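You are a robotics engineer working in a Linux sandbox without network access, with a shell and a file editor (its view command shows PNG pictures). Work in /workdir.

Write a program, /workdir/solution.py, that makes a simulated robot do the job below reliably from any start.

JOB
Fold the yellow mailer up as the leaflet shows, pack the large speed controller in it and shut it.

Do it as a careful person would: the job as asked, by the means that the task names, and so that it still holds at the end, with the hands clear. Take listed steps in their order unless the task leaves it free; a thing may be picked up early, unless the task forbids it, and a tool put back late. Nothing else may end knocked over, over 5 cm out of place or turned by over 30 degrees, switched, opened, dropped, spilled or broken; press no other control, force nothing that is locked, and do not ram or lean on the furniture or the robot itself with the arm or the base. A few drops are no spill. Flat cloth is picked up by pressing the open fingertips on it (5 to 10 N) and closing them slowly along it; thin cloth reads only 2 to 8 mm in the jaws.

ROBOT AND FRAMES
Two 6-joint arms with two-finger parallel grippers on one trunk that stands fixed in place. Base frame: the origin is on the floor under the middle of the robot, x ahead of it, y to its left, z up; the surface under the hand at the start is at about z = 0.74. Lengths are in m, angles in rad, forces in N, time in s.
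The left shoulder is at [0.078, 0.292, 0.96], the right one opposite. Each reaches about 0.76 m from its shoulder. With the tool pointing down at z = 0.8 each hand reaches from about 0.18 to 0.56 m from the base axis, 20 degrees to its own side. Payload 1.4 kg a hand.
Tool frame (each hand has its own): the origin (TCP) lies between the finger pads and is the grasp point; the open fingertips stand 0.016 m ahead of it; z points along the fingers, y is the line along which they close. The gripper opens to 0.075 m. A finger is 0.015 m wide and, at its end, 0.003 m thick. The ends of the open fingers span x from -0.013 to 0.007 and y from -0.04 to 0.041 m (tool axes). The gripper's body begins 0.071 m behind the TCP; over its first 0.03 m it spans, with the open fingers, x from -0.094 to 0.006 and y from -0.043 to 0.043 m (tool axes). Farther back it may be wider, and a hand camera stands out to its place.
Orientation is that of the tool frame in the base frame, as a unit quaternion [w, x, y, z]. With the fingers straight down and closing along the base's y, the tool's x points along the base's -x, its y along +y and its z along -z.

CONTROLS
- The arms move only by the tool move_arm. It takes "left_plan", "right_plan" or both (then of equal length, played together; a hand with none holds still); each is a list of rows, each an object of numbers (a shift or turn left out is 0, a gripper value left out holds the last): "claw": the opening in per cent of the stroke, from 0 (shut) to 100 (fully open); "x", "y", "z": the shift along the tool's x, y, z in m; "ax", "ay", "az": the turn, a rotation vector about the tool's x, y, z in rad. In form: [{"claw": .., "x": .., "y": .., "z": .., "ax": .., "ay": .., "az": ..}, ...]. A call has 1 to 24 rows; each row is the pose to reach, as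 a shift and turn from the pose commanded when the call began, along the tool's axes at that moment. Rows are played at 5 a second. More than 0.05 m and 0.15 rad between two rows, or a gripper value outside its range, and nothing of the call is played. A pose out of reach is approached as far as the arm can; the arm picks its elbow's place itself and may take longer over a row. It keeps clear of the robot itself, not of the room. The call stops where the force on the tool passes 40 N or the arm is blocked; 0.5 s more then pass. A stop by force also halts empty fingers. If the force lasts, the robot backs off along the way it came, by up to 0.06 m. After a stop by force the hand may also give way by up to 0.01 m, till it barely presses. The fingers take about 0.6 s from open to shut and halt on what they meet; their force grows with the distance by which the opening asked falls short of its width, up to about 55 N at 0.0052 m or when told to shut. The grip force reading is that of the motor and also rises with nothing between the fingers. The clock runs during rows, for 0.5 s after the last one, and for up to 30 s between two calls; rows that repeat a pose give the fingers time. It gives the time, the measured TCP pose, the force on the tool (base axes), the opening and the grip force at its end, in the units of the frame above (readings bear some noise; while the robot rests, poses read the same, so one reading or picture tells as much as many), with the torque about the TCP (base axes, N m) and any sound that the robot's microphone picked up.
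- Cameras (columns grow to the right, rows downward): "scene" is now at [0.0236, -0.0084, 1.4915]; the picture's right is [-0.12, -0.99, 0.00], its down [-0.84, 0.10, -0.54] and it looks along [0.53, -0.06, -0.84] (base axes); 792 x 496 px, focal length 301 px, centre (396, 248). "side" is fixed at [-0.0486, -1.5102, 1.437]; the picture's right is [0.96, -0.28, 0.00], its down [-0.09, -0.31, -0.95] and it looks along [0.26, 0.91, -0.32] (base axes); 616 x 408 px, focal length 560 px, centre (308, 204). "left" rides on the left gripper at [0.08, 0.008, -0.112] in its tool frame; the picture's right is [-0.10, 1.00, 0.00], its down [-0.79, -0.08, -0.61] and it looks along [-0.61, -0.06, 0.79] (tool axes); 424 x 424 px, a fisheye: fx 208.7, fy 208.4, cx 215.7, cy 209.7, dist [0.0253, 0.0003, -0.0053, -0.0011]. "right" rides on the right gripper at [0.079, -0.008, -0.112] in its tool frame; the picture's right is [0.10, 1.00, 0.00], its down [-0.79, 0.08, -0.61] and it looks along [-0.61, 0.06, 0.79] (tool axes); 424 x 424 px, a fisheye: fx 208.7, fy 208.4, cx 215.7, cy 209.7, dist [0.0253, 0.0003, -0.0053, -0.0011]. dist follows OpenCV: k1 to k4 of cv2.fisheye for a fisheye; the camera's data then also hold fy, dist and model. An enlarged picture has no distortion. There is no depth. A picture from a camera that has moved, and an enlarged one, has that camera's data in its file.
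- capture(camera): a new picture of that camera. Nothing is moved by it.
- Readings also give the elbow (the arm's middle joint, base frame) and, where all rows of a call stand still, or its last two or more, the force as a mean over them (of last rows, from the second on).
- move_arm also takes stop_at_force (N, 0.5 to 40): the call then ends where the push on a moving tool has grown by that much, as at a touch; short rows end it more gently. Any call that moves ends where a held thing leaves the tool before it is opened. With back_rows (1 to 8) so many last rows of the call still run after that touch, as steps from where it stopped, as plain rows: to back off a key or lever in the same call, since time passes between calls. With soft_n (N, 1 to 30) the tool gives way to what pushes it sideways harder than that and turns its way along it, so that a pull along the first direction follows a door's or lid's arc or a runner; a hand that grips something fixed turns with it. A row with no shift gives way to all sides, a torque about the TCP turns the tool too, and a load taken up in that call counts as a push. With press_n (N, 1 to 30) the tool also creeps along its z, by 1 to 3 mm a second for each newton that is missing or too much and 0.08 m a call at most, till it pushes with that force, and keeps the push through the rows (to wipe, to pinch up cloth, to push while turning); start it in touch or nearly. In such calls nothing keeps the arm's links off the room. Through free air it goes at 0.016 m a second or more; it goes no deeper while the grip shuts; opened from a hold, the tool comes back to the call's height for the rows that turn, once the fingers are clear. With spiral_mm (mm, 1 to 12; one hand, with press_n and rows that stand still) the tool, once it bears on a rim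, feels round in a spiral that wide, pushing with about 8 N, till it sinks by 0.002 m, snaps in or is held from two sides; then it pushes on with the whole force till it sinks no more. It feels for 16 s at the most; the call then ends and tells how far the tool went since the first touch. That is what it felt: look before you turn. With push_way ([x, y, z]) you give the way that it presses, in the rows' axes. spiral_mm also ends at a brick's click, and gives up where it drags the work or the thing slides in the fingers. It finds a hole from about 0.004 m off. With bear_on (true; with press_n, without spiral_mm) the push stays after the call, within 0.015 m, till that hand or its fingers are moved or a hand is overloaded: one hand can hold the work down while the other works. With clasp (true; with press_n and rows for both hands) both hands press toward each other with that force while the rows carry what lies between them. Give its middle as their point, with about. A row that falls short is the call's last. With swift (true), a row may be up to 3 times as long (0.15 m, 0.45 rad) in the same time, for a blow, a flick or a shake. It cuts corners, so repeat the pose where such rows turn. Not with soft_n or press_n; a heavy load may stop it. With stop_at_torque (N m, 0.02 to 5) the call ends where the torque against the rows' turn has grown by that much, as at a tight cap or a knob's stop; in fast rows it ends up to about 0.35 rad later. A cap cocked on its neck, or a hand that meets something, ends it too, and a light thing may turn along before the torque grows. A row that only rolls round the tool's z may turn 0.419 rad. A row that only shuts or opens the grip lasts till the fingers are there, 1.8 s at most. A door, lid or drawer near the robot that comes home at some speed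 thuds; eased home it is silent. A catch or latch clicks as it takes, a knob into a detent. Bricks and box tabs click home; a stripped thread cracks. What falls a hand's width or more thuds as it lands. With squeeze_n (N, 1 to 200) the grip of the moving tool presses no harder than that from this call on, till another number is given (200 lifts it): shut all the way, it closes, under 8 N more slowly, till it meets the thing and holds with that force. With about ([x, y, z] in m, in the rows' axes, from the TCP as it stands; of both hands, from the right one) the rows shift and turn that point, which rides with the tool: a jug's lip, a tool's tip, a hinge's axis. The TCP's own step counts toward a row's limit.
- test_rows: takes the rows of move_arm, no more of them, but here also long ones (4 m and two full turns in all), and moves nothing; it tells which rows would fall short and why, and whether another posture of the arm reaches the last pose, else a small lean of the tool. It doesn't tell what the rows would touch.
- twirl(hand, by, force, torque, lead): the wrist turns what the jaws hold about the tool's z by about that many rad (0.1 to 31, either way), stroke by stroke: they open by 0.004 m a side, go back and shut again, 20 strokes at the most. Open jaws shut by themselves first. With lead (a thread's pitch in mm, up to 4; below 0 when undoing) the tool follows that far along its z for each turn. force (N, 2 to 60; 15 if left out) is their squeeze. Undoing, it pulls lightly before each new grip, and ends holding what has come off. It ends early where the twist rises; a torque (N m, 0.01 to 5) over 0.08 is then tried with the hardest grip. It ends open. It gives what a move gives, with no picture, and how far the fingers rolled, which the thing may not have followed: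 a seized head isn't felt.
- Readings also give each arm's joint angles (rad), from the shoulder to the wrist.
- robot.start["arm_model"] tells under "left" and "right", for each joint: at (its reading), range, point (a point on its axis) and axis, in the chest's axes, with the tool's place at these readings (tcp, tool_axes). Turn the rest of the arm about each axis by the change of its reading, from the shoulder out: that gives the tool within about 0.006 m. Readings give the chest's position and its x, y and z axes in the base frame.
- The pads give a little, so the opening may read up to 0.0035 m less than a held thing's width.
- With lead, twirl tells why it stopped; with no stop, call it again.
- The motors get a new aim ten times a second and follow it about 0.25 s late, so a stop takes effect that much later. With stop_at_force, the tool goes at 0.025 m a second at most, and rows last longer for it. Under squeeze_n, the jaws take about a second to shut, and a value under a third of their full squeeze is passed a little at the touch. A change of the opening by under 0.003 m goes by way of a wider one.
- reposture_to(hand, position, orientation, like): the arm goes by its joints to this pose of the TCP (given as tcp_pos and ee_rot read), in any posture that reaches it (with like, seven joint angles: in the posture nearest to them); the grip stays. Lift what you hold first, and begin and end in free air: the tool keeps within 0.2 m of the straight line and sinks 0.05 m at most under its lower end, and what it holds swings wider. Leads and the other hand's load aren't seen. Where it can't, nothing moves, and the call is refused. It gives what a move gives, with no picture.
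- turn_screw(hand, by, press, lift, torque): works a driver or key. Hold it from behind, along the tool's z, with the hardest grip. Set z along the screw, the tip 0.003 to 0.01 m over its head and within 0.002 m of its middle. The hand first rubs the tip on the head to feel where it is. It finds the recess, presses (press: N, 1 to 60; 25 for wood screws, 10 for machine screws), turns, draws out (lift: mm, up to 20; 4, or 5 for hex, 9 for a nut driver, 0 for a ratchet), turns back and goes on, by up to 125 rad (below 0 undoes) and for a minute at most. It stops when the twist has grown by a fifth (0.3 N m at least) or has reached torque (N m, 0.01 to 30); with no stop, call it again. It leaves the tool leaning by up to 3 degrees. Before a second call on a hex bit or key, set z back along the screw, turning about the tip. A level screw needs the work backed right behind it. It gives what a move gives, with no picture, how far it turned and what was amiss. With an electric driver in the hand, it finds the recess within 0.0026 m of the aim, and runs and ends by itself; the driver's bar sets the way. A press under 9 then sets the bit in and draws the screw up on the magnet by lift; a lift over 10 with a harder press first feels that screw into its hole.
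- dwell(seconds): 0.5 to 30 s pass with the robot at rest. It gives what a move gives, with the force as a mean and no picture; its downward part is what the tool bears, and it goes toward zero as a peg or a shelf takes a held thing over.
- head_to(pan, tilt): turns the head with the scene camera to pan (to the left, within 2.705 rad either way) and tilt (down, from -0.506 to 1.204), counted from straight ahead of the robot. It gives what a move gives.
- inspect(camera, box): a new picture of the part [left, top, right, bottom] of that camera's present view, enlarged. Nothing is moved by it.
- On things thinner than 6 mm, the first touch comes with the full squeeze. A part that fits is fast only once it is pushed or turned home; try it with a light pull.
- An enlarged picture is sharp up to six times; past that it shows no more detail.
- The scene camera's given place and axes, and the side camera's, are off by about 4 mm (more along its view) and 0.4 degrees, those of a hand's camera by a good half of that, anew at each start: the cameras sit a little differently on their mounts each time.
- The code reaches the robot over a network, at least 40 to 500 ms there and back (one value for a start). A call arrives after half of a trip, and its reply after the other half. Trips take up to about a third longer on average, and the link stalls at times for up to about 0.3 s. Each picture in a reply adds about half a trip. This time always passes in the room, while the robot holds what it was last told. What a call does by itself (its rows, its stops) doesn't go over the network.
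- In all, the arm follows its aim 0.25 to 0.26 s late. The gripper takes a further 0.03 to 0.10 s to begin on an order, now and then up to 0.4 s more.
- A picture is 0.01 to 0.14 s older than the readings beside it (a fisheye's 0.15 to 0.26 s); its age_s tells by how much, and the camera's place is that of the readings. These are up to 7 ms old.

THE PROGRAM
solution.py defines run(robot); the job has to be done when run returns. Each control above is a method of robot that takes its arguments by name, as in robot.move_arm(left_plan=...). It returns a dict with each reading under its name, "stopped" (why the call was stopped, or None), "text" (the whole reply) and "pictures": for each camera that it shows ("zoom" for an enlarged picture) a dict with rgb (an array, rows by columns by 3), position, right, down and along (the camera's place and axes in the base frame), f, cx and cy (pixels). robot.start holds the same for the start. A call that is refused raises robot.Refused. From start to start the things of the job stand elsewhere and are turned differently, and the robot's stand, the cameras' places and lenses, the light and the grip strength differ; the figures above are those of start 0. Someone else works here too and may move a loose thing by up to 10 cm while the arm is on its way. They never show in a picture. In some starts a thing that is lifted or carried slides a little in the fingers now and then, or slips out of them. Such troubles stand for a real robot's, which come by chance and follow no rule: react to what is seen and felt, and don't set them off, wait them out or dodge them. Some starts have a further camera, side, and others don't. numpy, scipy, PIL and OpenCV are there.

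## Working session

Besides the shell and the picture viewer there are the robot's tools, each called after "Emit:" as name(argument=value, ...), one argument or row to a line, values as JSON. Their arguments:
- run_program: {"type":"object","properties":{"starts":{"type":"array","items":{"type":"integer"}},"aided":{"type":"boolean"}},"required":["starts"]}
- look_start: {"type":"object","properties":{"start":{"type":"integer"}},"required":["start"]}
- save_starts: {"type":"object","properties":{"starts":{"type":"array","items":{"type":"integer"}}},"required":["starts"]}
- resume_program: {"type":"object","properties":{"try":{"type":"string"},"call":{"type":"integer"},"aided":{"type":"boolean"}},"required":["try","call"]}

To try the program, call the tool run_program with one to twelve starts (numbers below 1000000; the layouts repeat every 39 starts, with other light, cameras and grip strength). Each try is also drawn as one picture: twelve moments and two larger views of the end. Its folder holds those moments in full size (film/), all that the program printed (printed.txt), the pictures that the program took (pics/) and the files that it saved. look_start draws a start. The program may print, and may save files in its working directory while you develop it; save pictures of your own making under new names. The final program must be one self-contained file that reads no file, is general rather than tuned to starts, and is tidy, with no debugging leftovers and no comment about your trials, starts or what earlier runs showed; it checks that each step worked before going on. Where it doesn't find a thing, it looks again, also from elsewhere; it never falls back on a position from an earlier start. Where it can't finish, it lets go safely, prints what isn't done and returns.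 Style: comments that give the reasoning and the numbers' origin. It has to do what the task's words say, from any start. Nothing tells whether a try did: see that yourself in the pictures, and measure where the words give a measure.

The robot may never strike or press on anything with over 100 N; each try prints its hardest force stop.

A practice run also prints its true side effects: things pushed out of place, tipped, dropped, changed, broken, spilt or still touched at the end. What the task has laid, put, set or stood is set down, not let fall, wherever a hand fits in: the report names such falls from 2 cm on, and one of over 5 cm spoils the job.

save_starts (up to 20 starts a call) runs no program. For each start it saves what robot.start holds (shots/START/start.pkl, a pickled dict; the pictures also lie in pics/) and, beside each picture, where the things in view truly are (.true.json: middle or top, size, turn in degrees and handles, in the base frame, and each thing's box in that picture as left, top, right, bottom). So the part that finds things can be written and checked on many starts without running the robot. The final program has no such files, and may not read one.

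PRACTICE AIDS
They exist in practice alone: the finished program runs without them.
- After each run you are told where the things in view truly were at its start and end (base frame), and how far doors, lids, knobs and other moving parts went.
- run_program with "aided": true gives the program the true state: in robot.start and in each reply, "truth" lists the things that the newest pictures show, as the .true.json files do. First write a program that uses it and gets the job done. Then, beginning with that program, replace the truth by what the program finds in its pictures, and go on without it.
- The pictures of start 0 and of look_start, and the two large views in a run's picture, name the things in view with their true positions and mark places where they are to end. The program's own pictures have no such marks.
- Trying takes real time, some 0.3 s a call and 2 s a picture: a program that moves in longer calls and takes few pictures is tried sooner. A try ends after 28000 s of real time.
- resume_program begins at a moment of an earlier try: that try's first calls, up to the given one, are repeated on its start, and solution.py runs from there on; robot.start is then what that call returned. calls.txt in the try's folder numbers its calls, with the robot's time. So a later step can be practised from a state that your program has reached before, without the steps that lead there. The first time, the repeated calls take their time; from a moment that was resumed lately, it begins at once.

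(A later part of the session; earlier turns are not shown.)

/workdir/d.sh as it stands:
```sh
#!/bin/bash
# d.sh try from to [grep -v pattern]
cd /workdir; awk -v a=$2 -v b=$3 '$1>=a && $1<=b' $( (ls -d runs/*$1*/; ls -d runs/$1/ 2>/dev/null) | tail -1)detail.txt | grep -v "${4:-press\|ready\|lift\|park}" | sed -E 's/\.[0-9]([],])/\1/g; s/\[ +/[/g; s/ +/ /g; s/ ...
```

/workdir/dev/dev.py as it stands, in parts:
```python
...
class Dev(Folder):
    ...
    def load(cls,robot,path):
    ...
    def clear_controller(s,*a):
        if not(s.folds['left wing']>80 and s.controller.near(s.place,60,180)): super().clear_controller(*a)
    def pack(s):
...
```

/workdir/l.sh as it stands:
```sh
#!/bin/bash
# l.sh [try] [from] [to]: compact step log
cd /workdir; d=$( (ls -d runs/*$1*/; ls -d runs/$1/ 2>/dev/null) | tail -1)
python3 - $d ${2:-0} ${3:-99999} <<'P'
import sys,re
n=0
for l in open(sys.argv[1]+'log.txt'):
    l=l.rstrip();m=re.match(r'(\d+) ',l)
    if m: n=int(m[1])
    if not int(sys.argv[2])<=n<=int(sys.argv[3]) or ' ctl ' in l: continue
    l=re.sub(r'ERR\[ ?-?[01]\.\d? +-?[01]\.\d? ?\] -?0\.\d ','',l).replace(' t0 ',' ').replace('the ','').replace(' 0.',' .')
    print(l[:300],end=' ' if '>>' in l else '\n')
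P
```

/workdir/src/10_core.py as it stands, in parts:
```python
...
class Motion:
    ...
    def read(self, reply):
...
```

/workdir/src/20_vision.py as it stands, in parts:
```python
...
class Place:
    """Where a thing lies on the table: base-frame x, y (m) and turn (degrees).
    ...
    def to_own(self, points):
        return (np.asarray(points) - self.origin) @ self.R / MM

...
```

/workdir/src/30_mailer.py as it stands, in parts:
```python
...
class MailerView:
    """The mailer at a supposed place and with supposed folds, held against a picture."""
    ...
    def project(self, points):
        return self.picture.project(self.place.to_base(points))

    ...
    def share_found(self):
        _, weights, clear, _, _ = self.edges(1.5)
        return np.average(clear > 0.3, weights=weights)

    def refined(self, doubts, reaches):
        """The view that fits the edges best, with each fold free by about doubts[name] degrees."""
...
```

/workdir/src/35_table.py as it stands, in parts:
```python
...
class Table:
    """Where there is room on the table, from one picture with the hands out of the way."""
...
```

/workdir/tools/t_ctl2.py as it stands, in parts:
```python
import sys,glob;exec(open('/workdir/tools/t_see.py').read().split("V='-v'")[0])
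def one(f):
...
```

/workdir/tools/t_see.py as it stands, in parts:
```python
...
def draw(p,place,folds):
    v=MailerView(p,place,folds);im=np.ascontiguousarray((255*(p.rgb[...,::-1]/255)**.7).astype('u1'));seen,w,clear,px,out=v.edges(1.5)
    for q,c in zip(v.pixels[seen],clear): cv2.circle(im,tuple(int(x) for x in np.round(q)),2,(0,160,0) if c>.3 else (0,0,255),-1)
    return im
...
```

```bash
cd /workdir; for s in 8 23 27; do ./l.sh 087_start$s 480 | tail -6; grep -n "tuck\|step.*lid=" runs/087_start$s/detail.txt | tail -14 | sed -E 's/^[0-9]+://; s/\.[0-9]([],])/\1/g; s/\[ +/[/g; s/ +/ /g' | cut -c1-150; echo; done
```

```text
480 >> fold tuck flap   !! 487 ['stopped in row 16 (right hand): held thin']
502 see t1247 .402 .064 -84.0 flap=45 t0
502 >> shut lid   TROUBLE ['step'] Failed('finger slipped on flap')
529 see t1305 .417 .067 -82.8 F=80 B=76 lid=89 flap=89 rO=84 rbe=92 ERR[-2.5 24.1] .2 rO:84/90
DONE
440 step:1706 lag[-5 1 6] R[45,52,97]f[1,-4,2]w11 g1 m[-4,-4,1] 1 t0 B=86 flap=-0.1 lid=1.2 rw=165
452 step:1705 lag[6 11 6] lag[0 -1 1] L[-46,56,98]f[-2,-5,0]w38 g1 m[-4,-5,1] 1 t0 B=88 lid=-3.6 lw=148
453 step:1706 lag[4 1 5] L[-46,52,96]f[0,-4,2]w14 g1 m[-4,-5,1] 1 t0 B=86 lid=1.3 lw=160
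489 step:1772 lag[-2 0 0] R[-17,61,155]f[-1,0,2]w4 g1 m[-2,-7,2] 3 t0 flap=83 lid=-3.4
491 step:1774 lag[-2 0 3] R[-17,57,162]f[-1,0,-2]w12 g0 m[-2,-5,1] 3 t0 flap=46 lid=-0.8
507 tuck:1809 lag[0 3 2] m[-4,-5,1] 1 t0 
508 tuck:1810 lag[0 0 6] R[-14,65,199]f[-4,7,2]w48 g0 m[-4,-5,1] 1 t0 
509 tuck:1811 lag[-1 0 0] R[-16,65,194]f[4,-7,-2]w48 g0 m[-4,-5,1] 1 t0 
510 tuck:1812 lag[-1 -1 1] R[-16,38,184]f[-4,6,2]w48 g0 m[-4,-5,1] 1 t0 B=87 flap=55 lid=8
512 tuck:1822 lag[-1 0 2] R[-15,17,170]f[-3,6,3]w46 g0 m[-4,-5,1] 1 t0 B=91 flap=69 lid=11
514 tuck:1822 lag[-1 2 4] R[-15,11,159]f[-3,5,3]w46 g0 m[-4,-5,1] 1 t0 flap=83 lid=13
516 tuck:1822 lag[0 8 10] R[-15,3,145]f[-3,3,5]w46 g0 m[-4,-5,1] 1 t0 flap=96 lid=19
518 tuck:1822 lag[-1 10 12] R[-16,-7,130]f[-3,3,3]w40 g0 m[-4,-12,1] 1 t0 flap=115
520 tuck:1822 lag[-1 12 16] R[-16,-14,122]f[-3,2,1]w31 g3 m[-4,-12,1] 1 t0 flap=123 lid=30

499 see t1237 .398 .068 -83.6 B=83 lid=3 flap=40 lT:82/86 lfe:84/89 rI:96/92
499 >> shut lid   TROUBLE ['step', 'tuck', 'move'] Failed('right hand cannot reach [0.479, .093, .958]')
511 see t1271 .395 .068 -82.1 lid=88 flap=90 lfe:84/89 rI:96/92 rbe:83/89
DONE
167 step:1498 lag[-5 1 -7] L[-52,57,157]f[-1,6,0] m[1,0,1] -2 t0 B=87 flap=0.1 lid=8
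168 step:1499 lag[1 -2 -2] L[-157,181,96]f[2,-5,1] m[1,0,1] -2 t0 B=40 lid=1.0
277 step:1515 lag[-3 -4 2] L[-27,18,36]f[-1,-4,15] R[175,4,6]f[1,-1,23]w67 g0 m[2,-3,1] -1 t0 B=141 lbe=-8 lid=1.4 rbe=-8
436 step:1705 lag[-5 13 8] lag[-4 -3 0] L[-44,-11,6]f[-1,1,22] R[47,59,100]f[3,-6,0]w38 g0 m[2,-3,1] -0 t0 B=88 lid=-4.1 rw=149
437 step:1706 lag[-3 1 5] R[46,52,97]f[0,-4,1]w11 g2 m[2,-3,1] -0 t0 B=86 flap=1.0 lid=3.6 rw=164
450 step:1705 lag[4 10 6] lag[3 0 1] L[-48,56,98]f[-2,-3,1]w38 g0 m[2,-4,1] 0 t0 B=87 lid=-3.4 lw=145
451 step:1706 lag[4 0 5] L[-45,51,97]f[2,-4,2]w11 g1 m[1,-4,1] 0 t0 B=86 lid=3.4 lw=166
487 step:1768 lag[1 1 1] R[-13,57,161]f[0,2,1]w5 g1 m[2,-3,1] -0 t0 flap=4.4 lid=2.9
488 step:1772 lag[-2 -2 1] R[-17,59,156]f[0,0,3]w4 g3 m[4,-3,1] 2 t0 flap=82 lid=-1.7
490 step:1774 lag[-1 1 2] R[-15,58,160]f[1,-2,-2]w12 g0 m[4,-3,1] 2 t0 flap=44 lid=-0.5
503 tuck:1809 lag[1 2 0] m[3,-5,1] -0 t0 

480 see t1141 .398 .058 -87.6 lid=92 flap=89 lO=80 rO=95 ERR[6.1 2. ] .4 rO:95/90 rfe:85/89 lO:80/90 rw:90/94
DONE
448 tuck:1810 lag[0 0 6] R[-15,64,200]f[-4,4,0]w48 g0 m[6,-1,1] -0 t0 
449 tuck:1811 lag[-2 1 2] R[-16,65,196]f[5,-6,-2]w48 g0 m[6,-1,1] -0 t0 
450 tuck:1811 lag[-1 0 -2] R[-15,64,192]f[2,-3,-1]w48 g0 m[6,-1,1] -0 t0 
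451 tuck:1811 lag[0 -1 -1] m[6,-1,1] -0 t0 
452 tuck:1812 lag[0 -2 1] L[-9,63,3]f[-1,-3,12] R[-14,38,184]f[-5,6,2]w48 g0 m[6,-1,1] -0 t0 flap=57 lid=8
454 tuck:1822 lag[1 -3 -1] R[-14,14,167]f[-4,5,3]w46 g0 m[6,-1,1] -0 t0 B=91 flap=72 lid=11
456 tuck:1822 lag[1 -1 1] R[-14,8,156]f[-5,4,4]w46 g0 m[6,-1,1] -0 t0 flap=85 lid=14
458 tuck:1822 lag[1 4 5] R[-14,-0,140]f[-4,3,4]w46 g0 m[6,-1,1] -0 t0 flap=98 lid=22
460 tuck:1822 lag[1 3 5] R[-13,-13,123]f[-4,2,4]w40 g0 m[6,-3,1] -0 t0 flap=109 lid=31
462 tuck:1822 lag[1 4 6] R[-14,-22,113]f[-4,1,3]w31 g0 m[6,-1,1] -0 t0 flap=115 lid=40
464 tuck:1822 lag[0 4 8] R[-15,-29,99]f[0,-1,5]w30 g2 m[6,2,1] -0 t0 flap=118 lid=51
466 tuck:1827 lag[0 2 4] R[-15,-39,70]f[0,-1,5]w29 g1 m[6,2,1] -0 t0 flap=115 lid=72
468 tuck:1829 lag[6 0 -3] R[-8,-41,76]f[4,-4,2]w50 g1 m[7,2,1] -0 t0 flap=99 lid=74
470 step:1853 lag[7 4 0] R[-8,-47,60]f[3,-3,10]w70 g0 m[7,2,1] -0 t0 flap=88 lid=91
```

```bash
cd /workdir; python3 - <<'P'
import pickle,glob,cv2,numpy as np
rows=[]
for s in (8,27):
    ims=[]
    for f in sorted(glob.glob(f'runs/087_start{s}/tuck_*.pkl'))[:6]:
        d=pickle.load(open(f,'rb'));A=d['truth'][1]
        print(f[-22:],{k:round(v) for k,v in A.items() if k in('lid','flap','B','lw','rw','lbe','rbe','F')})
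        im=d['pic']['rgb'][...,::-1].copy();cv2.putText(im,'%s %d/%d'%(f[-8:-4],A['lid'],A['flap']),(5,25),0,.8,(255,255,0),2);ims.append(im)
    rows.append(np.hstack(ims[2:6]))
cv2.imwrite('view/a.png',np.vstack(rows))
P
```

```text
7_start8/tuck_0511.pkl {'B': 87, 'flap': 55, 'lbe': 89, 'lid': 8, 'lw': 95, 'rbe': 89, 'rw': 94, 'F': 87}
7_start8/tuck_0513.pkl {'flap': 69, 'B': 91, 'lbe': 89, 'lid': 11, 'lw': 95, 'rbe': 89, 'rw': 94, 'F': 87}
7_start8/tuck_0515.pkl {'flap': 83, 'B': 92, 'lbe': 89, 'lid': 13, 'lw': 95, 'rw': 94, 'rbe': 89, 'F': 87}
7_start8/tuck_0517.pkl {'flap': 96, 'B': 92, 'lid': 19, 'lbe': 89, 'lw': 95, 'rw': 94, 'rbe': 89, 'F': 87}
7_start8/tuck_0519.pkl {'flap': 115, 'B': 92, 'lid': 20, 'lbe': 89, 'lw': 95, 'rw': 94, 'rbe': 89, 'F': 87}
7_start8/tuck_0521.pkl {'flap': 123, 'B': 92, 'lid': 30, 'lbe': 89, 'lw': 95, 'rw': 94, 'rbe': 89, 'F': 87}
_start27/tuck_0453.pkl {'B': 86, 'flap': 57, 'lbe': 89, 'lid': 8, 'lw': 94, 'rbe': 89, 'F': 87, 'rw': 94}
_start27/tuck_0455.pkl {'flap': 72, 'B': 91, 'lbe': 89, 'lid': 11, 'lw': 94, 'rbe': 89, 'rw': 94, 'F': 87}
_start27/tuck_0457.pkl {'flap': 85, 'B': 92, 'lbe': 89, 'lid': 14, 'lw': 94, 'rw': 94, 'rbe': 89, 'F': 87}
_start27/tuck_0459.pkl {'flap': 98, 'B': 92, 'lid': 22, 'lbe': 89, 'lw': 94, 'rw': 94, 'rbe': 89, 'F': 87}
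_start27/tuck_0461.pkl {'flap': 109, 'B': 92, 'lid': 31, 'lbe': 89, 'lw': 94, 'rw': 94, 'rbe': 89, 'F': 87}
_start27/tuck_0463.pkl {'flap': 115, 'B': 92, 'lid': 40, 'lbe': 89, 'lw': 94, 'rw': 94, 'F': 87, 'rbe': 89}
```

View /workdir/view/a.png

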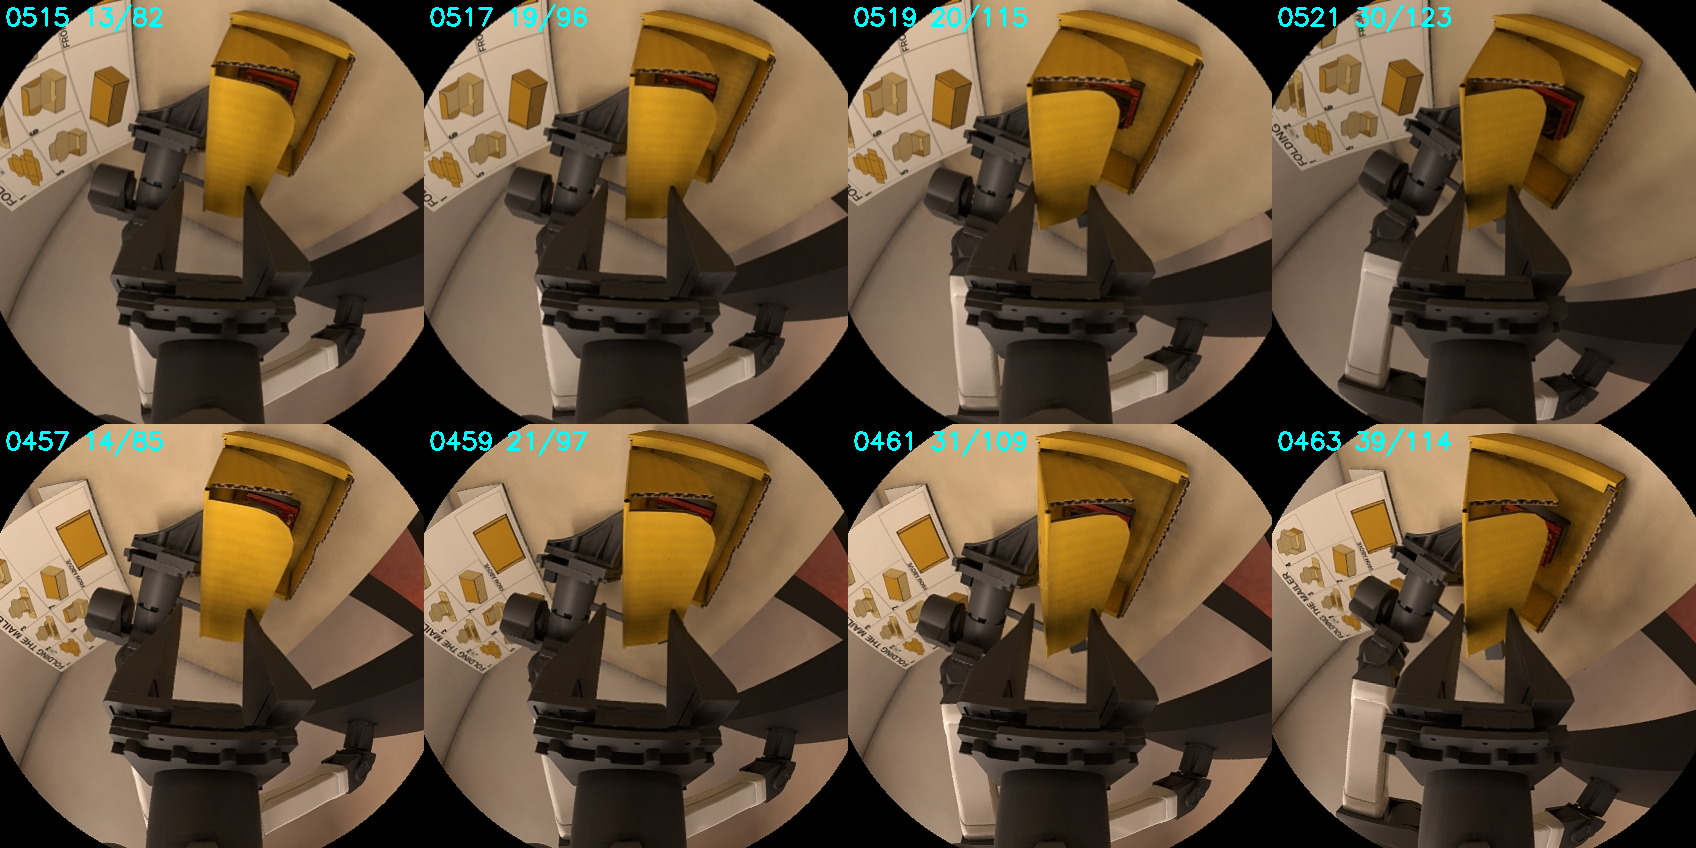

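```bash
cd /workdir; cat src/30_mailer.py; cat tools/t_see.py; sed -n 1,75p src/20_vision.py
```

```text
# ---------------------------------------------------------------- the folding mailer

def panel_table():
    """Each panel's parent, its direction and hinge distance from the middle, and its shape."""
    def both_x(half):
        return half + [(-x, y) for x, y in half[::-1]]

    def both_y(half):
        return half + [(x, -y) for x, y in half[::-1]]
    panels = {
        # The floor's own "fold" is its tipping backward under the weight of the lid.
        "floor": (None, -Y, -51.5, both_x([(83.3, -51.5), (83.3, 51.5)])),
        "front": ("floor", -Y, 51.5, both_x([(5.3, -95), (10.7, -104.4), (80, -104.4),
                                             (80, -51.5)])),
        "back": ("floor", Y, 51.5, both_x([(80, 51.5), (80, 104.4)])),
        "lid": ("back", Y, 104.4, both_x([(72.2, 104.4), (72.2, 204)])),
        "flap": ("lid", Y, 204, both_x([(67.3, 204), *HALF_OUTLINE[-5:]]))}
    ear = [(80, 55), (123.2, 55), (126.9, 58.7), (126.9, 86.9), (102.5, 100.8), (80, 102.8)]
    for side, s in (("left", -1), ("right", 1)):
        for name, parent, hinge, shape in (
                ("front ear", "front", 80, [(x, -y) for x, y in ear[::-1]]),
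                ("back ear", "back", 80, ear),
                ("outer", "floor", 83.3, both_y([(83.3, -51.5), (89, -52.9), (136.3, -52.9)])),
                ("top", side + " outer", 136.3, both_y([(136.3, -48.6), (143.1, -48.6)])),
                ("inner", side + " top", 143.1, both_y([(143.1, -48.6), (193.7, -45.7)])),
                ("wing", "lid", 72.2, HALF_OUTLINE[-16:-7])):
            panels[f"{side} {name}"] = parent, s * X, hinge, [(s * x, y) for x, y in shape[::s]]
    return panels


PANELS = panel_table()


def panel_frames(angles):
    """For each panel the (R, t) that takes its flat points to where the folds put them."""
    frames = {}
    for name, (parent, out, hinge, _) in PANELS.items():
        R, t = frames.get(parent, (np.eye(3), np.zeros(3)))
        fold, pivot = turn(np.cross(out, Z), angles.get(name, 0)), out * hinge + Z * CARD / 2
        frames[name] = R @ fold, t + R @ (pivot - fold @ pivot)
    return frames


def panel_corners(folds):
    """The corners of each panel in the mailer's frame."""
    return [np.array([(x, y, CARD / 2) for x, y in PANELS[name][3]]) @ R.T + t
            for name, (R, t) in panel_frames(folds).items()]


def panel_map():
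    """Which panel lies at each mm of the flat blank (offset by 300), or -1."""
    labels = np.full((601, 601), -1, np.int16)
    for index, (*_, shape) in enumerate(PANELS.values()):
        cv2.fillPoly(labels, [np.int32((np.array(shape)[:, ::-1] + 300) * 16)], index, shift=4)
    return labels


def edge_samples():
    """Flat points every 4 mm round all panels: their panel, place, normal, and if cut."""
    samples = []
    for index, (*_, shape) in enumerate(PANELS.values()):
        corners = np.array([(x, y, CARD / 2) for x, y in shape])
        for a, b in zip(corners, np.roll(corners, -1, axis=0)):
            count, out = round(np.linalg.norm(b - a) / 4), np.cross(unit(b - a), Z)
            for p in a + np.outer(np.arange(count) + 0.5, b - a) / count:
                cut = cv2.pointPolygonTest(OUTLINE, tuple((p + 1.5 * out)[:2]), False) < 0
                samples.append((index, p, out, cut))
    return [np.array(column) for column in zip(*samples)]


PANEL_MAP = panel_map()
EDGE_PANEL, EDGE_POINTS, EDGE_NORMALS, EDGE_CUT = edge_samples()


class MailerView:
    """The mailer at a supposed place and with supposed folds, held against a picture."""

    def __init__(self, picture, place, folds):
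        self.picture, self.place, self.folds = picture, place, folds
        self.eye = place.to_own(picture.p)
        self.R, self.t = (np.array(part) for part in zip(*panel_frames(folds).values()))
        R = self.R[EDGE_PANEL]
        middle = np.einsum("nij,nj->ni", R, EDGE_POINTS) + self.t[EDGE_PANEL]
        self.out = np.einsum("nij,nj->ni", R, EDGE_NORMALS)
        self.along = np.cross(R[:, :, 2], self.out)
        self.sight = unit(self.eye - middle)
        self.facing = np.sum(R[:, :, 2] * self.sight, axis=1)
        # Edges lie on the face that shows; seen edge-on, on the inner one, with card beyond it.
        self.face = np.tanh(30 * (self.facing + 0.15))[:, None]
        self.points = middle + R[:, :, 2] * CARD / 2 * self.face
        self.pixels = self.project(self.points)
        self.scale = picture.focal[0] / np.linalg.norm(self.eye)    # pixels per mm

    def project(self, points):
        return self.picture.project(self.place.to_base(points))

    def card_before(self, points):
        """How far in front of each point its ray first meets card (-inf where it meets none)."""
        flat = np.einsum("pji,npj->npi", self.R, points[:, None] - self.t)
        rays = np.einsum("pji,nj->npi", self.R, self.sight)
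        ahead = (CARD / 2 - flat[..., 2]) / rays[..., 2]
        met = np.int32(np.clip(flat + rays * ahead[..., None] + 300.5, 0, 600))
        on_panel = PANEL_MAP[met[..., 0], met[..., 1]] == np.arange(len(PANELS))
        return np.where(on_panel, ahead, -np.inf).max(axis=1)

    def edges(self, reach):
        """Look across each edge that should show, reach mm each way, for where yellow ends.

        An edge shows against the background, or against other card if its dark cut side faces
        the camera.  Gives those samples, their weights, how clearly each was found (0 to 1),
        the pixels found and the directions looked along.
        """
        across = unit(np.cross(self.along, self.sight)) * np.sign(self.face)
        free = np.isinf(self.card_before(self.points + 4 * across))
        dark = EDGE_CUT & (np.sum(self.out * self.sight, axis=1) > 0.35)
        seen = np.flatnonzero((dark | free & (self.facing * self.face[:, 0] > 0.08))
                              & (self.card_before(self.points - 1.5 * across) < 1))
        weights = np.linalg.norm(np.cross(self.along, self.sight)[seen], axis=1)
        pixels = self.pixels[seen]
        out = unit(self.project((self.points + across)[seen]) - pixels)
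        steps = np.arange(-reach - 3, reach + 3.1, 0.25)
        grid = pixels[:, None] + self.scale * steps[:, None] * out[:, None]
        aside = self.scale * (out[:, ::-1] * [1, -1])[:, None]
        rgb = np.mean([self.picture.sample(grid + mm * aside) for mm in (-2, 0, 2)], axis=0)
        # Green less 1.25 times blue is about nil on the table and on anything dark.
        yellow = gaussian_filter1d(np.maximum(rgb[..., 1] - 1.25 * rgb[..., 2], 0), 2, axis=1)
        inside, outside = np.roll(yellow, 6, 1), np.roll(yellow, -6, 1)
        drop = np.roll(yellow, 1, 1) - np.roll(yellow, -1, 1)
        steepest = (drop >= np.roll(drop, 1, 1)) & (drop > np.roll(drop, -1, 1))
        clear = np.clip(2.5 * (inside - outside) / (inside + 8) - 0.4, 0, 1)
        clear *= steepest * np.roll(is_yellow(rgb), 7, 1) * (np.abs(steps) <= reach)
        best = (clear * (1 - 0.5 * np.abs(steps) / reach)).argmax(axis=1)
        rows = np.arange(len(seen))
        return seen, weights, clear[rows, best], grid[rows, best], out

    def unevenness(self):
        """The area (mm2) that belies this view: each panel should be card of one even shade."""
        step = max(1, round(2 * self.scale))
        shades = self.picture.shades(step)
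        rows, cols = np.ogrid[:shades.shape[0], :shades.shape[1]]
        across, down = ((step * index - centre) / focal for index, centre, focal
                        in zip((cols, rows), self.picture.centre, self.picture.focal))
        nearest, labels = np.zeros(shades.shape), np.zeros(shades.shape, int)
        for label, (corners, R) in enumerate(zip(panel_corners(self.folds), self.R), start=1):
            inside = cv2.fillPoly(np.zeros(shades.shape, np.uint8),
                                  [np.int32(self.project(corners) * 16 / step)], 1, shift=4)
            a, b, c = self.place.R @ R[:, 2] @ self.picture.R / ((corners[0] - self.eye) @ R[:, 2])
            nearness = inside * (a * across + b * down + c)     # one over the depth
            labels[nearness > nearest], nearest = label, np.maximum(nearest, nearness)
        means = (np.bincount(labels.ravel(), shades.ravel()) + 1) \
            / (np.bincount(labels.ravel(), shades.ravel() > 0) + 1)
        means[0] = 0
        odd = np.interp(np.abs(shades - means[labels]), (0.12, 0.45), (0, 1))    # shadows are less
        odd[(labels == 0) & (shades < 0.97)] = 0    # the card tints its own shadow yellow
        return odd.sum() * (step / self.scale) ** 2

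    def score(self, reach):
        """Edges that are found count for this view; missing ones and uneven shades against it."""
        _, weights, clear, _, _ = self.edges(reach)
        return weights @ (clear - 0.5) - self.unevenness() / 10

    def share_found(self):
        _, weights, clear, _, _ = self.edges(1.5)
        return np.average(clear > 0.3, weights=weights)

    def refined(self, doubts, reaches):
        """The view that fits the edges best, with each fold free by about doubts[name] degrees."""
        def view(x):
            changed = {name: self.folds[name] + by for name, by in zip(doubts, x[3:])}
            place = Place(*(self.place.origin[:2] + x[:2] * MM), self.place.yaw + x[2])
            return MailerView(self.picture, place, {**self.folds, **changed})
        x = np.zeros(3 + len(doubts))
        prior = np.diag(3.0 / np.r_[30, 30, 10, list(doubts.values())]) ** 2
        for reach in reaches:
            now = view(x)
            seen, weights, clear, pixels, out = now.edges(reach)
            miss = np.sum((pixels - now.pixels[seen]) * out, axis=1) / now.scale
            J = np.array([np.sum((view(x + step).pixels - now.pixels)[seen] * out, axis=1)
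                          for step in 0.1 * np.eye(len(x))]).T * 10 / now.scale
            step = np.zeros(len(x))
            for spread in reach * np.array([1, 0.5, 0.3, 0.2, 0.2]):    # drops stray edges
                W = weights * clear / (1 + ((miss - J @ step) / spread) ** 2) ** 2
                step = np.linalg.solve(J.T * W @ J + prior, J.T * W @ miss - prior @ x)
            x += step
        return view(x)

    def best_of(self, choices):
        """The best view among these choices of changed folds; a change needs evidence."""
        def merit(view):
            change = max(abs(view.folds[name] - angle) for name, angle in self.folds.items())
            return view.score(2.5) - min(change / 2, 20)
        views = [MailerView(self.picture, self.place, {**self.folds, **c}) for c in choices]
        return max([self] + views, key=merit)


def fit_mailer(picture, place, folds, doubts, choices):
    """Find the mailer near where it was, folded about as expected or as one of the choices."""
    _, found = match_silhouette(picture, is_yellow, panel_corners(folds), place,
                                place.yaw + np.arange(-24, 25, 3), 80, 3)
    views = [MailerView(picture, start, folds).refined(doubts, (12, 8, 5, 3))
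             for start in (place, found)]
    view = max(views, key=lambda view: view.score(1.5))
    for _ in range(2):
        for group in choices:
            view = view.best_of(group)
        view = view.refined(doubts, (5, 3, 2))
    return view
# t_see.py [-v] files... : rerun Bench.see on saved pictures; -v draws overlays to view/a.png
import sys,glob,pickle
from multiprocessing import Pool
exec(''.join(open(f).read() for f in sorted(glob.glob('/workdir/src/*.py'))))
LONG={'F':'front','B':'back','lid':'lid','flap':'flap',**{h[0]+b:h+' '+a for h in HANDS for a,b in{'outer':'O','top':'T','inner':'I','front ear':'fe','back ear':'be','wing':'w'}.items()}}
def load(f):
    d=pickle.load(open(f,'rb'));p=object.__new__(Picture);vars(p).update(d['pic']);p.rgb=np.float32(p.rgb);return d,p
def draw(p,place,folds):
    v=MailerView(p,place,folds);im=np.ascontiguousarray((255*(p.rgb[...,::-1]/255)**.7).astype('u1'));seen,w,clear,px,out=v.edges(1.5)
    for q,c in zip(v.pixels[seen],clear): cv2.circle(im,tuple(int(x) for x in np.round(q)),2,(0,160,0) if c>.3 else (0,0,255),-1)
    return im
def one(f):
    d,p=load(f);j=object.__new__(Bench);j.place=Place(d['place']['x'],d['place']['y'],d['place']['yaw']);j.folds=d['folds'];j.close_up=lambda *a:p;o='';j.park=lambda **k:(_ for _ in()).throw(Failed())
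    try: j.see(*d['choices'])
    except Failed: o='FAILED '
    T,A=d['truth'];m=T.get('yellow mailer');v=MailerView(p,j.place,j.folds)
    if m:
        tp=Place(*(m['centre'][:2]+d['offset']),m['yaw']);e=tp.to_own(j.place.origin)[:2];y=wrap(j.place.yaw-tp.yaw)
        if np.abs(e).max()>1.5 or abs(y)>1 or abs(m['tilt']-j.folds['floor'])>2.5: o+='%s %.1f t%.0f/%d '%(e.round(1),y,j.folds['floor'],m['tilt'])
    o+=' '.join('%s:%.0f/%.0f'%(k,j.folds[LONG[k]],x) for k,x in A.items() if abs(j.folds[LONG[k]]-x)>3.5)
    if V: o+=' '+' '.join('%s=%.0f'%(k,j.folds[n]) for k,n in LONG.items() if abs(j.folds[n])>3 and k not in A)
    if o or v.share_found()<.7: o='%s %.2f %s'%(f[f.index('runs/')+5:].replace('start','').replace('see_0','')[:-4],v.share_found(),o)
    return o,draw(p,j.place,j.folds) if V else 0
V='-v' in sys.argv
if __name__=='__main__':
    R=Pool().map(one,[a for a in sys.argv[1:] if a!='-v'])
    for o,_ in R:
        if o: print(o)
    print(len(R),'pictures')
    if V: cv2.imwrite('/workdir/view/a.png',np.hstack([cv2.resize(i,None,fx=520/i.shape[0],fy=520/i.shape[0],interpolation=cv2.INTER_AREA)[:520] for _,i in R]))


# ---------------------------------------------------------------- pictures

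class Picture:
    """A picture with its camera: place p, axes R (columns right, down, along) and lens."""

    def __init__(self, data):
        self.rgb = np.asarray(data["rgb"], np.float32)
        self.p = np.array(data["position"], float)
        self.R = rot(rotvec(np.column_stack([data["right"], data["down"], data["along"]])))
        self.focal = np.array([data["f"], data.get("fy", data["f"])])
        self.centre = np.array([data["cx"], data["cy"]]) - 0.5     # pixel centres are whole
        self.dist = data["dist"] if data.get("model") == "fisheye" else None
        self.size = np.array(self.rgb.shape[1::-1])

    def project(self, points, nudge=None):
        """Pixels of base-frame points; nudge shifts and turns the camera first."""
        p, R = (self.p, self.R) if nudge is None else (self.p + nudge[:3], rot(nudge[3:]) @ self.R)
        local = (np.asarray(points) - p) @ R
        across, depth = local[..., :2], local[..., 2:]
        if self.dist is None:
            return self.centre + self.focal * across / np.maximum(depth, 1e-3)
        radius = np.linalg.norm(across, axis=-1, keepdims=True) + 1e-12
        angle = np.arctan2(radius, depth)
        bent = angle * np.polyval([*self.dist[::-1], 1], np.minimum(angle, 1.4) ** 2)
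        return self.centre + self.focal * across * bent / radius

    def sample(self, pixels):
        """Colours at a grid of pixels; black outside the picture."""
        return cv2.remap(self.rgb, pixels.astype(np.float32), None, cv2.INTER_LINEAR)

    @cache
    def shades(self, step):
        """Every step-th pixel: nil off the card, and from 0.5 for black to 1.5 for lit card."""
        rgb = cv2.blur(self.rgb, (step | 1,) * 2)[::step, ::step]
        red = rgb[..., 0] * is_yellow(rgb)
        return (red > 0) * (0.5 + red / (np.percentile(red, 98) + 1))

    def nudge(self, nudge):
        self.p, self.R = self.p + nudge[:3], rot(nudge[3:]) @ self.R


def is_yellow(rgb):
    """Card is far poorer in blue than the beige table, under any of the room's lights."""
    r, g, b = np.moveaxis(rgb, -1, 0)
    return (g - b > 0.33 * r) & (g > 0.55 * r) & (g < 1.02 * r) & (r > 35)


class Place:
    """Where a thing lies on the table: base-frame x, y (m) and turn (degrees).

    Points in the thing's own frame are in mm, with z up from the table.
    """

    def __init__(self, x, y, yaw=0):
        self.x, self.y, self.yaw = x, y, wrap(yaw)
        self.origin, self.R = np.array([x, y, TABLE]), turn(Z, yaw)

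    def to_base(self, points):
        return np.asarray(points) * MM @ self.R.T + self.origin

    def to_own(self, points):
        return (np.asarray(points) - self.origin) @ self.R / MM

    def near(self, other, mm, degrees):
        return (np.linalg.norm(self.origin - other.origin) < mm * MM
                and abs(wrap(self.yaw - other.yaw)) <= degrees)


MIDDLE = Place(0.4, 0)      # of the part of the table that the hands reach


def top_view(picture, around, reach, cell):
    """The table from above, reach mm each way; rows run along the base's x, columns its y."""
```

```bash
cd /workdir; cat > /tmp/tk.py <<'P'
import sys;sys.argv=['x'];exec(open('/workdir/tools/t_see.py').read().split("V='-v'")[0])
import time
ims=[]
for f in sorted(glob.glob('runs/08[5-9]*/tuck_*.pkl')):
    d,p=load(f);T,A=d['truth'];pl=Place(d['place']['x'],d['place']['y'],d['place']['yaw']);m=T['yellow mailer'];tp=Place(*(m['centre'][:2]+d['offset']),m['yaw'])
    o=''
    for dl,df in((5,-8),(-3,6)):
        folds={**d['folds'],'back':92,'lid':A['lid']+dl,'flap':A['flap']+df}
        t=time.time();v=MailerView(p,pl,folds).refined({'lid':10,'flap':15,'left wing':3},(8,6,4,3,2))
        o+=' | lid %.0f flap %.0f xy %s %.2f'%(v.folds['lid']+92-A['lid']-A['B'],v.folds['flap']-A['flap'],tp.to_own(v.place.origin)[:2].round(0),v.share_found())
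    print(f[5:].replace('start','').replace('tuck_0',''),'%.0f/%.0f'%(A['lid'],A['flap']),tp.to_own(pl.origin)[:2].round(0),o)
    if 'start8' in f: ims.append(draw(p,v.place,v.folds))
cv2.imwrite('view/a.png',np.hstack(ims[2:6]))
P
python3 /tmp/tk.py
```

```text
087_27/453.pkl 8/57 [-0.  3.]  | lid 10 flap -8 xy [-3.  2.] 0.32 | lid -4 flap 4 xy [-0. -1.] 0.62
087_27/455.pkl 11/72 [-0.  3.]  | lid 0 flap -0 xy [-1.  2.] 0.71 | lid 0 flap 1 xy [-1.  1.] 0.71
087_27/457.pkl 14/85 [-0.  3.]  | lid 7 flap -8 xy [-2.  2.] 0.50 | lid 0 flap -0 xy [-1.  1.] 0.63
087_27/459.pkl 22/98 [-0.  3.]  | lid 8 flap -7 xy [-2.  1.] 0.45 | lid -0 flap -0 xy [-2.  1.] 0.64
087_27/461.pkl 31/109 [-0.  5.]  | lid 4 flap -2 xy [-0.  1.] 0.53 | lid -2 flap 9 xy [1. 0.] 0.49
087_27/463.pkl 40/115 [-0.  3.]  | lid 6 flap -6 xy [1. 1.] 0.49 | lid -1 flap 8 xy [-1.  2.] 0.45
087_27/465.pkl 51/118 [-0. -0.]  | lid 4 flap -3 xy [ 0. -0.] 0.36 | lid -2 flap -1 xy [-1. -1.] 0.55
087_27/467.pkl 72/115 [-0. -0.]  | lid 4 flap -8 xy [-1. -0.] 0.39 | lid -5 flap 6 xy [-2.  0.] 0.43
087_27/469.pkl 74/99 [-1. -0.]  | lid 0 flap -8 xy [-2. -0.] 0.53 | lid -0 flap 6 xy [-2. -0.] 0.54
087_8/511.pkl 8/55 [-0.  1.]  | lid 10 flap -8 xy [3. 1.] 0.33 | lid -2 flap 0 xy [2. 1.] 0.57
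087_8/513.pkl 11/69 [-0.  1.]  | lid 0 flap -5 xy [3. 2.] 0.63 | lid -0 flap 4 xy [-1.  2.] 0.64
087_8/515.pkl 13/83 [-0.  1.]  | lid 7 flap -9 xy [-1.  1.] 0.48 | lid -0 flap 0 xy [-1.  1.] 0.69
087_8/517.pkl 19/96 [-0.  1.]  | lid 6 flap -4 xy [-1.  1.] 0.58 | lid -0 flap 1 xy [-1.  1.] 0.83
087_8/519.pkl 20/115 [-0.  7.]  | lid -1 flap -2 xy [-1.  1.] 0.70 | lid -2 flap 6 xy [-1.  1.] 0.35
087_8/521.pkl 30/123 [-0.  8.]  | lid -1 flap -5 xy [-1.  2.] 0.67 | lid -5 flap 6 xy [-1.  2.] 0.43
```

```bash
cd /workdir; cat tools/dry.py; cat tools/pre.py; cat tools/ed.py; ./d.sh 087_start17 28 34 XXX; ./l.sh 087_start17 0 80; ./l.sh 087_start8 0 100; ./d.sh 087_start8 50 57 XXX
```

```text
# offline kinematic dry run of the whole job: dry.py starts...
import sys,pickle,glob,json,traceback
from multiprocessing import Pool
src=''.join(open(f).read() for f in sorted(glob.glob('/workdir/src/*.py')));exec(src);exec(open('/workdir/tools/geom.py').read())
class FakeRobot:
    Refused=KeyError
    def __init__(s,st): s.start=st
    def __getattr__(s,n): return lambda **k: {'text':''}
class Dry(Folder):
    def read(s,*a): pass
    def find_blank(s): pass
    def find_controller(s): pass
    def hand_picture(s,h): return None
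    def seen_lid(s): s.swing(s.at("left", (135, -15, 45), hand(360, 40), STROKE));s.ready("left");return 90
    def see(s,*a): pass
    def calibrate(s,h,n):
        super().calibrate(h,n);s.arms[h].sightings=[0]*s.n;s.out.append("FAILcal%d"%s.n) if s.n<4 else 0;s.n=0
    def set_controller_down(s,g):
        super().set_controller_down(g);b=np.degrees(np.arctan2(g.R[1,0],g.R[0,0]));s.controller=Place(*(g.p-turn(Z,b)@X*.009)[:2],b)
        if not s.controller.near(s.place,50,180): s.out.append('ctl(%.2f,%.2f)'%(s.controller.x,s.controller.y))
    def slide(s,*a): super().slide(*a);s.out.append('s')
    def back_off(s): raise
    def grip(s,h,gap,**o):
        super().grip(h,gap,**o)
        if o: s.arms[h].width=46
    def play(s,plans,**o):
        for i in range(len(next(iter(plans.values())))):
            for h in plans: s.arms[h].command,s.arms[h].gap=plans[h][i];s.arms[h].width=46 if s.carrying and h=='right' else s.arms[h].gap
            if i%3==0:
                P={h:cloud(*a.chain(a.command)[:2],a.width)[::3] for h,a in s.arms.items()};Lk={h:links(a,a.command) for h,a in s.arms.items()}
                s.note('keep',min(cKDTree(Lk['left']).query(Lk['right'])[0].min()-105,*[cKDTree(Lk[h]).query(P[OTHER[h]])[0].min()-55 for h in HANDS]),5)
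                s.note('deck',min(deck(P[h]).min() for h in HANDS)-10,3)
    def note(s,kind,v,lim):
        if v<lim: k=kind+':'+s.where;s.bad[k]=min(s.bad.get(k,999),v)
    def follow(s,tracks,*a,**k):
        fr=[f for f in traceback.extract_stack() if f.filename=='<string>' and f.name not in('move','swing','follow','press','lift','settle','work')][-1];s.where='%s%d'%(fr.name,fr.lineno)
        super().follow(tracks,False);n=len(next(iter(tracks.values())))
        for i in list(range(0,n,3))+[n-1]:
            for h in tracks: s.arms[h].reading=tracks[h][i][0];s.arms[h].width=46 if s.carrying and h=='right' else tracks[h][i][1].gap
            P={h:cloud(*a.true_pose(a.reading)[:2],a.width) for h,a in s.arms.items()}
            s.note('hands',cKDTree(P['left']).query(P['right'][::2],distance_upper_bound=30)[0].min(),8)
            for h in tracks:
                a=s.arms[h];s.note('lim',100*np.abs(a.limits-a.reading[:,None]).min(),4)
                s.note('table',P[h][gripper(a.width)[0][:,2]<-30,2].min()-740,8)
                s.env.append((s.where,h,(P[h][::9]-s.place.origin*1000).astype('i2')))
def one(n):
    global fit_camera,fit_controller
    st=pickle.load(open(f'/workdir/shots/{n}/start.pkl','rb'));d=json.load(open(f'/workdir/shots/{n}/pics/000_scene.true.json'));d=d if isinstance(d,list) else d['things'];T={t['name']:t for t in d}
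    j=Dry(FakeRobot(st));j.bad={};j.out=[];j.env=[];j.n=0;j.scene=Picture(st['pictures']['scene'])
    f=glob.glob(f'/workdir/tables/{n}.pkl')
    if f: vars(j.scene).update(pickle.load(open(f[0],'rb'))['pic']);j.scene.rgb=np.float32(j.scene.rgb)
    j.place,j.controller=[Place(*T[k]['centre'][:2],T[k]['yaw']) for k in('yellow mailer','large speed controller')]
    def fit_camera(*a): j.n+=1;return 0
    fit_controller=lambda *a:j.controller
    if not f:
        old=j.survey
        def sv(): old();j.table.far[:]=j.table.near+.42;j.table.taken[:]=(j.table.grid[...,1]<j.table.right-.08)|(j.table.grid[...,0]<j.table.near)
        j.survey=sv
    try: j.do_job()
    except Failed as e: j.out.append('FAIL %s %s'%(e,['%s%d'%(f.name,f.lineno) for f in traceback.extract_tb(e.__traceback__) if f.filename=='<string>'][-4:-1]))
    return n,j.out,j.bad,j.env,['%.2f,%.2f'%(p.x,p.y) for p in j.stations()[:2]]
if __name__=='__main__':
    R=Pool().map(one,[int(a) for a in sys.argv[1:]] or range(39));B={}
    for n,out,bad,env,st in R:
        if any('FAIL' in o for o in out) or sys.argv[1:]: print(n,*st,*out,end='; ')
        for k,v in bad.items(): B.setdefault(k,[]).append((round(v),n))
    print()
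    for k,v in B.items(): print(k,len(v),sorted(v)[:3])
    pickle.dump([r[3] for r in R[:4]],open('/tmp/env.pkl','wb'))
# pre.py try call : kinematic dry run of the rest of the job from a checkpoint
import sys;T,N=sys.argv[1],int(sys.argv[2]);__name__='x'
exec(open('/workdir/tools/dry.py').read());exec(open('/workdir/dev/dev.py').read())
d=Dev.load(FakeRobot({}),(T,N));j=object.__new__(Dry);vars(j).update(vars(d));j.robot=FakeRobot({});j.bad={};j.out=[];j.env=[];fit_controller=lambda *a:j.controller
try: exec(sys.argv[3])
except Failed as e: print('FAIL',e,['%s%d'%(f.name,f.lineno) for f in traceback.extract_tb(e.__traceback__) if f.filename=='<string>'][-4:-1])
print({k:round(v) for k,v in j.bad.items()})
import glob
def rep(old,new):
    hits=[f for f in glob.glob('/workdir/src/*.py')+['/workdir/dev/dev.py'] if old in open(f).read()]
    assert len(hits)==1 and open(hits[0]).read().count(old)==1,(hits,old)
    s=open(hits[0]).read();open(hits[0],'w').write(s.replace(old,new))
28 pick_controller222 lag[0 0 0] R[-0,-224,10]f[0,-2,2]w75 m[8,-4,1] 
30 pick_controller229 lag[2 4 -4] R[1,-220,23]f[1,3,-4]w58 g34 m[8,-4,1] 
32 set_aside267 lag[-64 25 24] R[292,-372,52]f[-23,9,7]w58 g34 m[8,-4,1] 
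33 set_controller_down233 lag[-65 27 32] R[291,-371,52]f[-26,10,13]w58 g34 m[8,-4,1] 
34 set_controller_down234 lag[-66 27 39] R[289,-370,49]f[-19,10,14]w58 g34 m[8,-4,1] 
4 blank .382 .109 -48.6 [-2.3  8.6]
table .19 -0.27 ['0.306 .065', '0.350 .065', '0.395 .065']
15 cal left 4 moved [5. 4. 7.] res 1.4
24 cal right 4 moved [8. 7. 2.] res 1.2
24 >> slide mailer into reach 24 >> set speed controller aside   TROUBLE ['set_aside', 'set_controller_down', 'move', 'follow', 'follow', 'play', 'g', 'call'] Refused('row 2 steps farther than a row can; nothing moved')
43 >> set speed controller aside 71 blank .318 .062 -84.6 [1.3 3.7]
72 >> slide mailer into reach 80 blank .308 .067 -88.7 [1.5 3.6]
4 blank .417 .101 125.3 [ 1.1 -0.6]
table .20 -0.28 ['0.306 .065', '0.350 .065', '0.395 .065']
15 cal left 4 moved [10. -3.  7.] res 1.1
24 cal right 4 moved [ 7.  6. 10.] res 1.8
24 >> slide mailer into reach 24 >> set speed controller aside 50 blank .385 .092 175.1 [-2.  -3.6]
51 >> slide mailer into reach   !! 56 ['stopped in row 3 (left hand): force on tool passed its limit at 40 N (readings']
  TROUBLE ['stroke', 'slide', 'move', 'follow', 'follow'] Failed('stopped in row 3 (left hand): force on tool passed its
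64 blank .375 .079 -160.5 [-2.5 -5.1]
65 >> slide mailer into reach   !! 70 ['stopped in row 10 (left hand): force on tool passed its limit at 40 N (reading']
  TROUBLE ['stroke', 'slide', 'move', 'follow', 'follow'] Failed('stopped in row 10 (left hand): force on tool passed it
78 blank .362 .083 -132.8 [ .1 -6.6]
79 >> slide mailer into reach 89 blank .321 .069 -97.2 [ 4.3 -4.4]
90 >> slide mailer into reach 100 blank .308 .065 -91.6 [ 4.7 -4.4]
52 press067 lag[5 0 1] lag[3 3 -2] L[-70,-80,52]f[6,0,0] R[62,87,48]f[2,3,1] m[-2,-4,2] 
53 press068 lag[1 2 0] lag[3 2 -1] L[-74,-78,13]f[1,0,1] R[63,87,12]f[0,0,2] m[-2,-4,2] 
54 press070 lag[-2 1 2] lag[0 0 3] L[-76,-79,7]f[1,0,4] R[59,85,8]f[0,-1,6] m[-2,-4,1] 
```

```bash
cd /workdir; cat src/35_table.py; cat > /tmp/tb.py <<'P'
import sys;fs=sys.argv[1:];sys.argv=['x'];exec(open('/workdir/tools/t_see.py').read().split("V='-v'")[0])
ims=[]
for f in fs:
    d,p=load(f);P=lambda v:Place(v['x'],v['y'],v['yaw']);t=Table(p,P(d['place']),P(d['ctl']))
    im=np.ascontiguousarray((255*(p.rgb[...,::-1]/255)**.7).astype('u1'))
    for q in p.project(t.grid[::3,::3][~t.taken[::3,::3]]): cv2.circle(im,tuple(int(x) for x in q),1,(0,200,0),-1)
    ims.append(im[100:450,100:700])
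cv2.imwrite('/workdir/view/a.png',np.hstack(ims))
P
python3 /tmp/tb.py runs/087_start17/table_0006.pkl runs/087_start8/table_0006.pkl; sed -n 55,57p runs/087_start8/calls.txt | cut -c1-300
```

```text
# ---------------------------------------------------------------- the controller and the table

# Corners of the controller's black base, red heat sink and fan (half length, half width, top).
CONTROLLER = np.array([(sx * x, sy * y, z) for sx in (-1, 1) for sy in (-1, 1) for x, y, z in
                       ((29, 23, 0), (29, 23, 19), (25, 21, 29), (16, 16, 37))], float)
FAN_HUB = np.array([(x, y, 37) for x in (-8, 8) for y in (-8, 8)], float)


def is_red(rgb):
    return rgb[..., 0] > 1.8 * rgb[..., 1] + 12


def is_black_or_red(rgb):
    """Both are far poorer in green than the table and the mat; so is card in the shade."""
    _, g, b = np.moveaxis(rgb, -1, 0)
    light = np.percentile(g, 75)
    return (g < 0.45 * light) & ~(is_yellow(rgb) & (g - b > 0.08 * light))


def spot_controller(picture):
    """The middles of the three patches most like the controller: small, dark, partly red."""
    view, grid = top_view(picture, MIDDLE, 450, 3)
    dark, red = np.float32(is_black_or_red(view)), np.float32(is_red(view))
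    core, wide = cv2.blur(dark, (15, 15)), cv2.blur(dark, (41, 41))
    score = core - wide + np.interp(cv2.blur(red, (15, 15)), (0, 0.1, 0.5, 0.7), (-1, 0, 0, -1))
    for _ in range(3):
        behind = grid[np.unravel_index(score.argmax(), score.shape)]
        score[np.linalg.norm(grid - behind, axis=-1) < 0.05] = -2
        # Its middle is 19 mm above the table, so nearer to the camera than the patch it hides.
        yield Place(*(behind + (picture.p - behind) * 19 * MM / (picture.p[2] - TABLE))[:2])


def fit_controller(picture, around, reach):
    """The controller's place within reach mm of around, or None if it isn't there."""
    share, place = match_silhouette(picture, is_black_or_red, [CONTROLLER], around,
                                    range(0, 180, 3), reach, 1)
    # A third of it looks red, but not the hub of its fan; a motor is red in the middle.
    red = is_red(top_view(picture, place, 80, 1)[0])
    whole, hub = (red[silhouette(picture.p, [place.to_base(part)], place, 80, 1) > 0].mean()
                  for part in (CONTROLLER, FAN_HUB))
    return place if share > 0.55 and 0.08 < whole < 0.55 and hub < 0.5 else None


class Table:
    """Where there is room on the table, from one picture with the hands out of the way."""

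    REACH, CELL = 480, 4

    def __init__(self, picture, blank, controller):
        view, self.grid = top_view(picture, MIDDLE, self.REACH, self.CELL)
        xs, self.ys = self.grid[:, 0, 0], self.grid[0, :, 1]
        parts = [blank.to_base(corners) for corners in panel_corners({})]
        ours = grow(self.mask(parts + [controller.to_base(CONTROLLER)], picture.p), 3) > 0
        beige = np.median(view[(grow(ours, 5) > 0) & ~ours], axis=0)
        r, g, b = np.moveaxis(view / beige, -1, 0)
        mat = cv2.medianBlur(np.uint8((g > 1.3 * r) & (g > 0.3)), 5) > 0
        # The bare table is smooth; print, edges and other things show sharp contrast.
        sharp = cv2.morphologyEx(g, cv2.MORPH_GRADIENT, np.ones((3, 3))) > 0.3 * g
        odd = (g < 0.3) | (np.abs(b - g) > 0.25 * g) | (r > 1.25 * g)
        self.taken = np.where(mat, False, sharp | odd) & ~ours
        ahead = (np.abs(self.ys - 0.08) < 0.24) & ~ours & ~mat
        off_table = (self.taken & ahead).sum(axis=1) > 0.5 * ahead.sum(axis=1)
        # The table's near edge, the mat's left edge, and along y the nearest thing behind.
        self.near = xs[(xs < 0.36) & off_table].max(initial=0.19)
        self.right = self.ys[(mat.sum(axis=0) > 15) & (self.ys < 0)].max(initial=-0.45)
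        behind = self.taken & (xs > 0.5)[:, None]
        self.far = np.where(behind.any(axis=0), xs[behind.argmax(axis=0)], xs[-1])

    def mask(self, parts, eye=MIDDLE.origin + 100 * Z):
        return silhouette(eye, parts, MIDDLE, self.REACH, self.CELL)

    def room_behind(self, points):
        """How far (m) these points could go away from the robot."""
        return np.min(np.interp(points[:, 1], self.ys, self.far) - points[:, 0])

    def route(self, start, end):
        """Places that lead the flat blank from start to end, clear of the mat and the leaflet."""
        angle, way = wrap(end.yaw - start.yaw), end.origin - start.origin
        count = 1 + int(max(abs(angle) / 10, np.linalg.norm(way) / 0.03))
        places = [start]
        for part in np.arange(1, count) / count:
            x, y, _ = start.origin + part * way
            yaw = start.yaw + part * angle
            y += max(0, self.right + 0.015 - Place(x, y, yaw).to_base(RIM_POINTS)[:, 1].min())
            x += np.clip(self.room_behind(Place(x, y, yaw).to_base(RIM_POINTS)) - 0.025, -0.05, 0)
            places.append(Place(x, y, yaw))
        return places + [end]
55 122.6 s move_arm
56 124.0 s move_arm
57 125.5 s move_arm
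```

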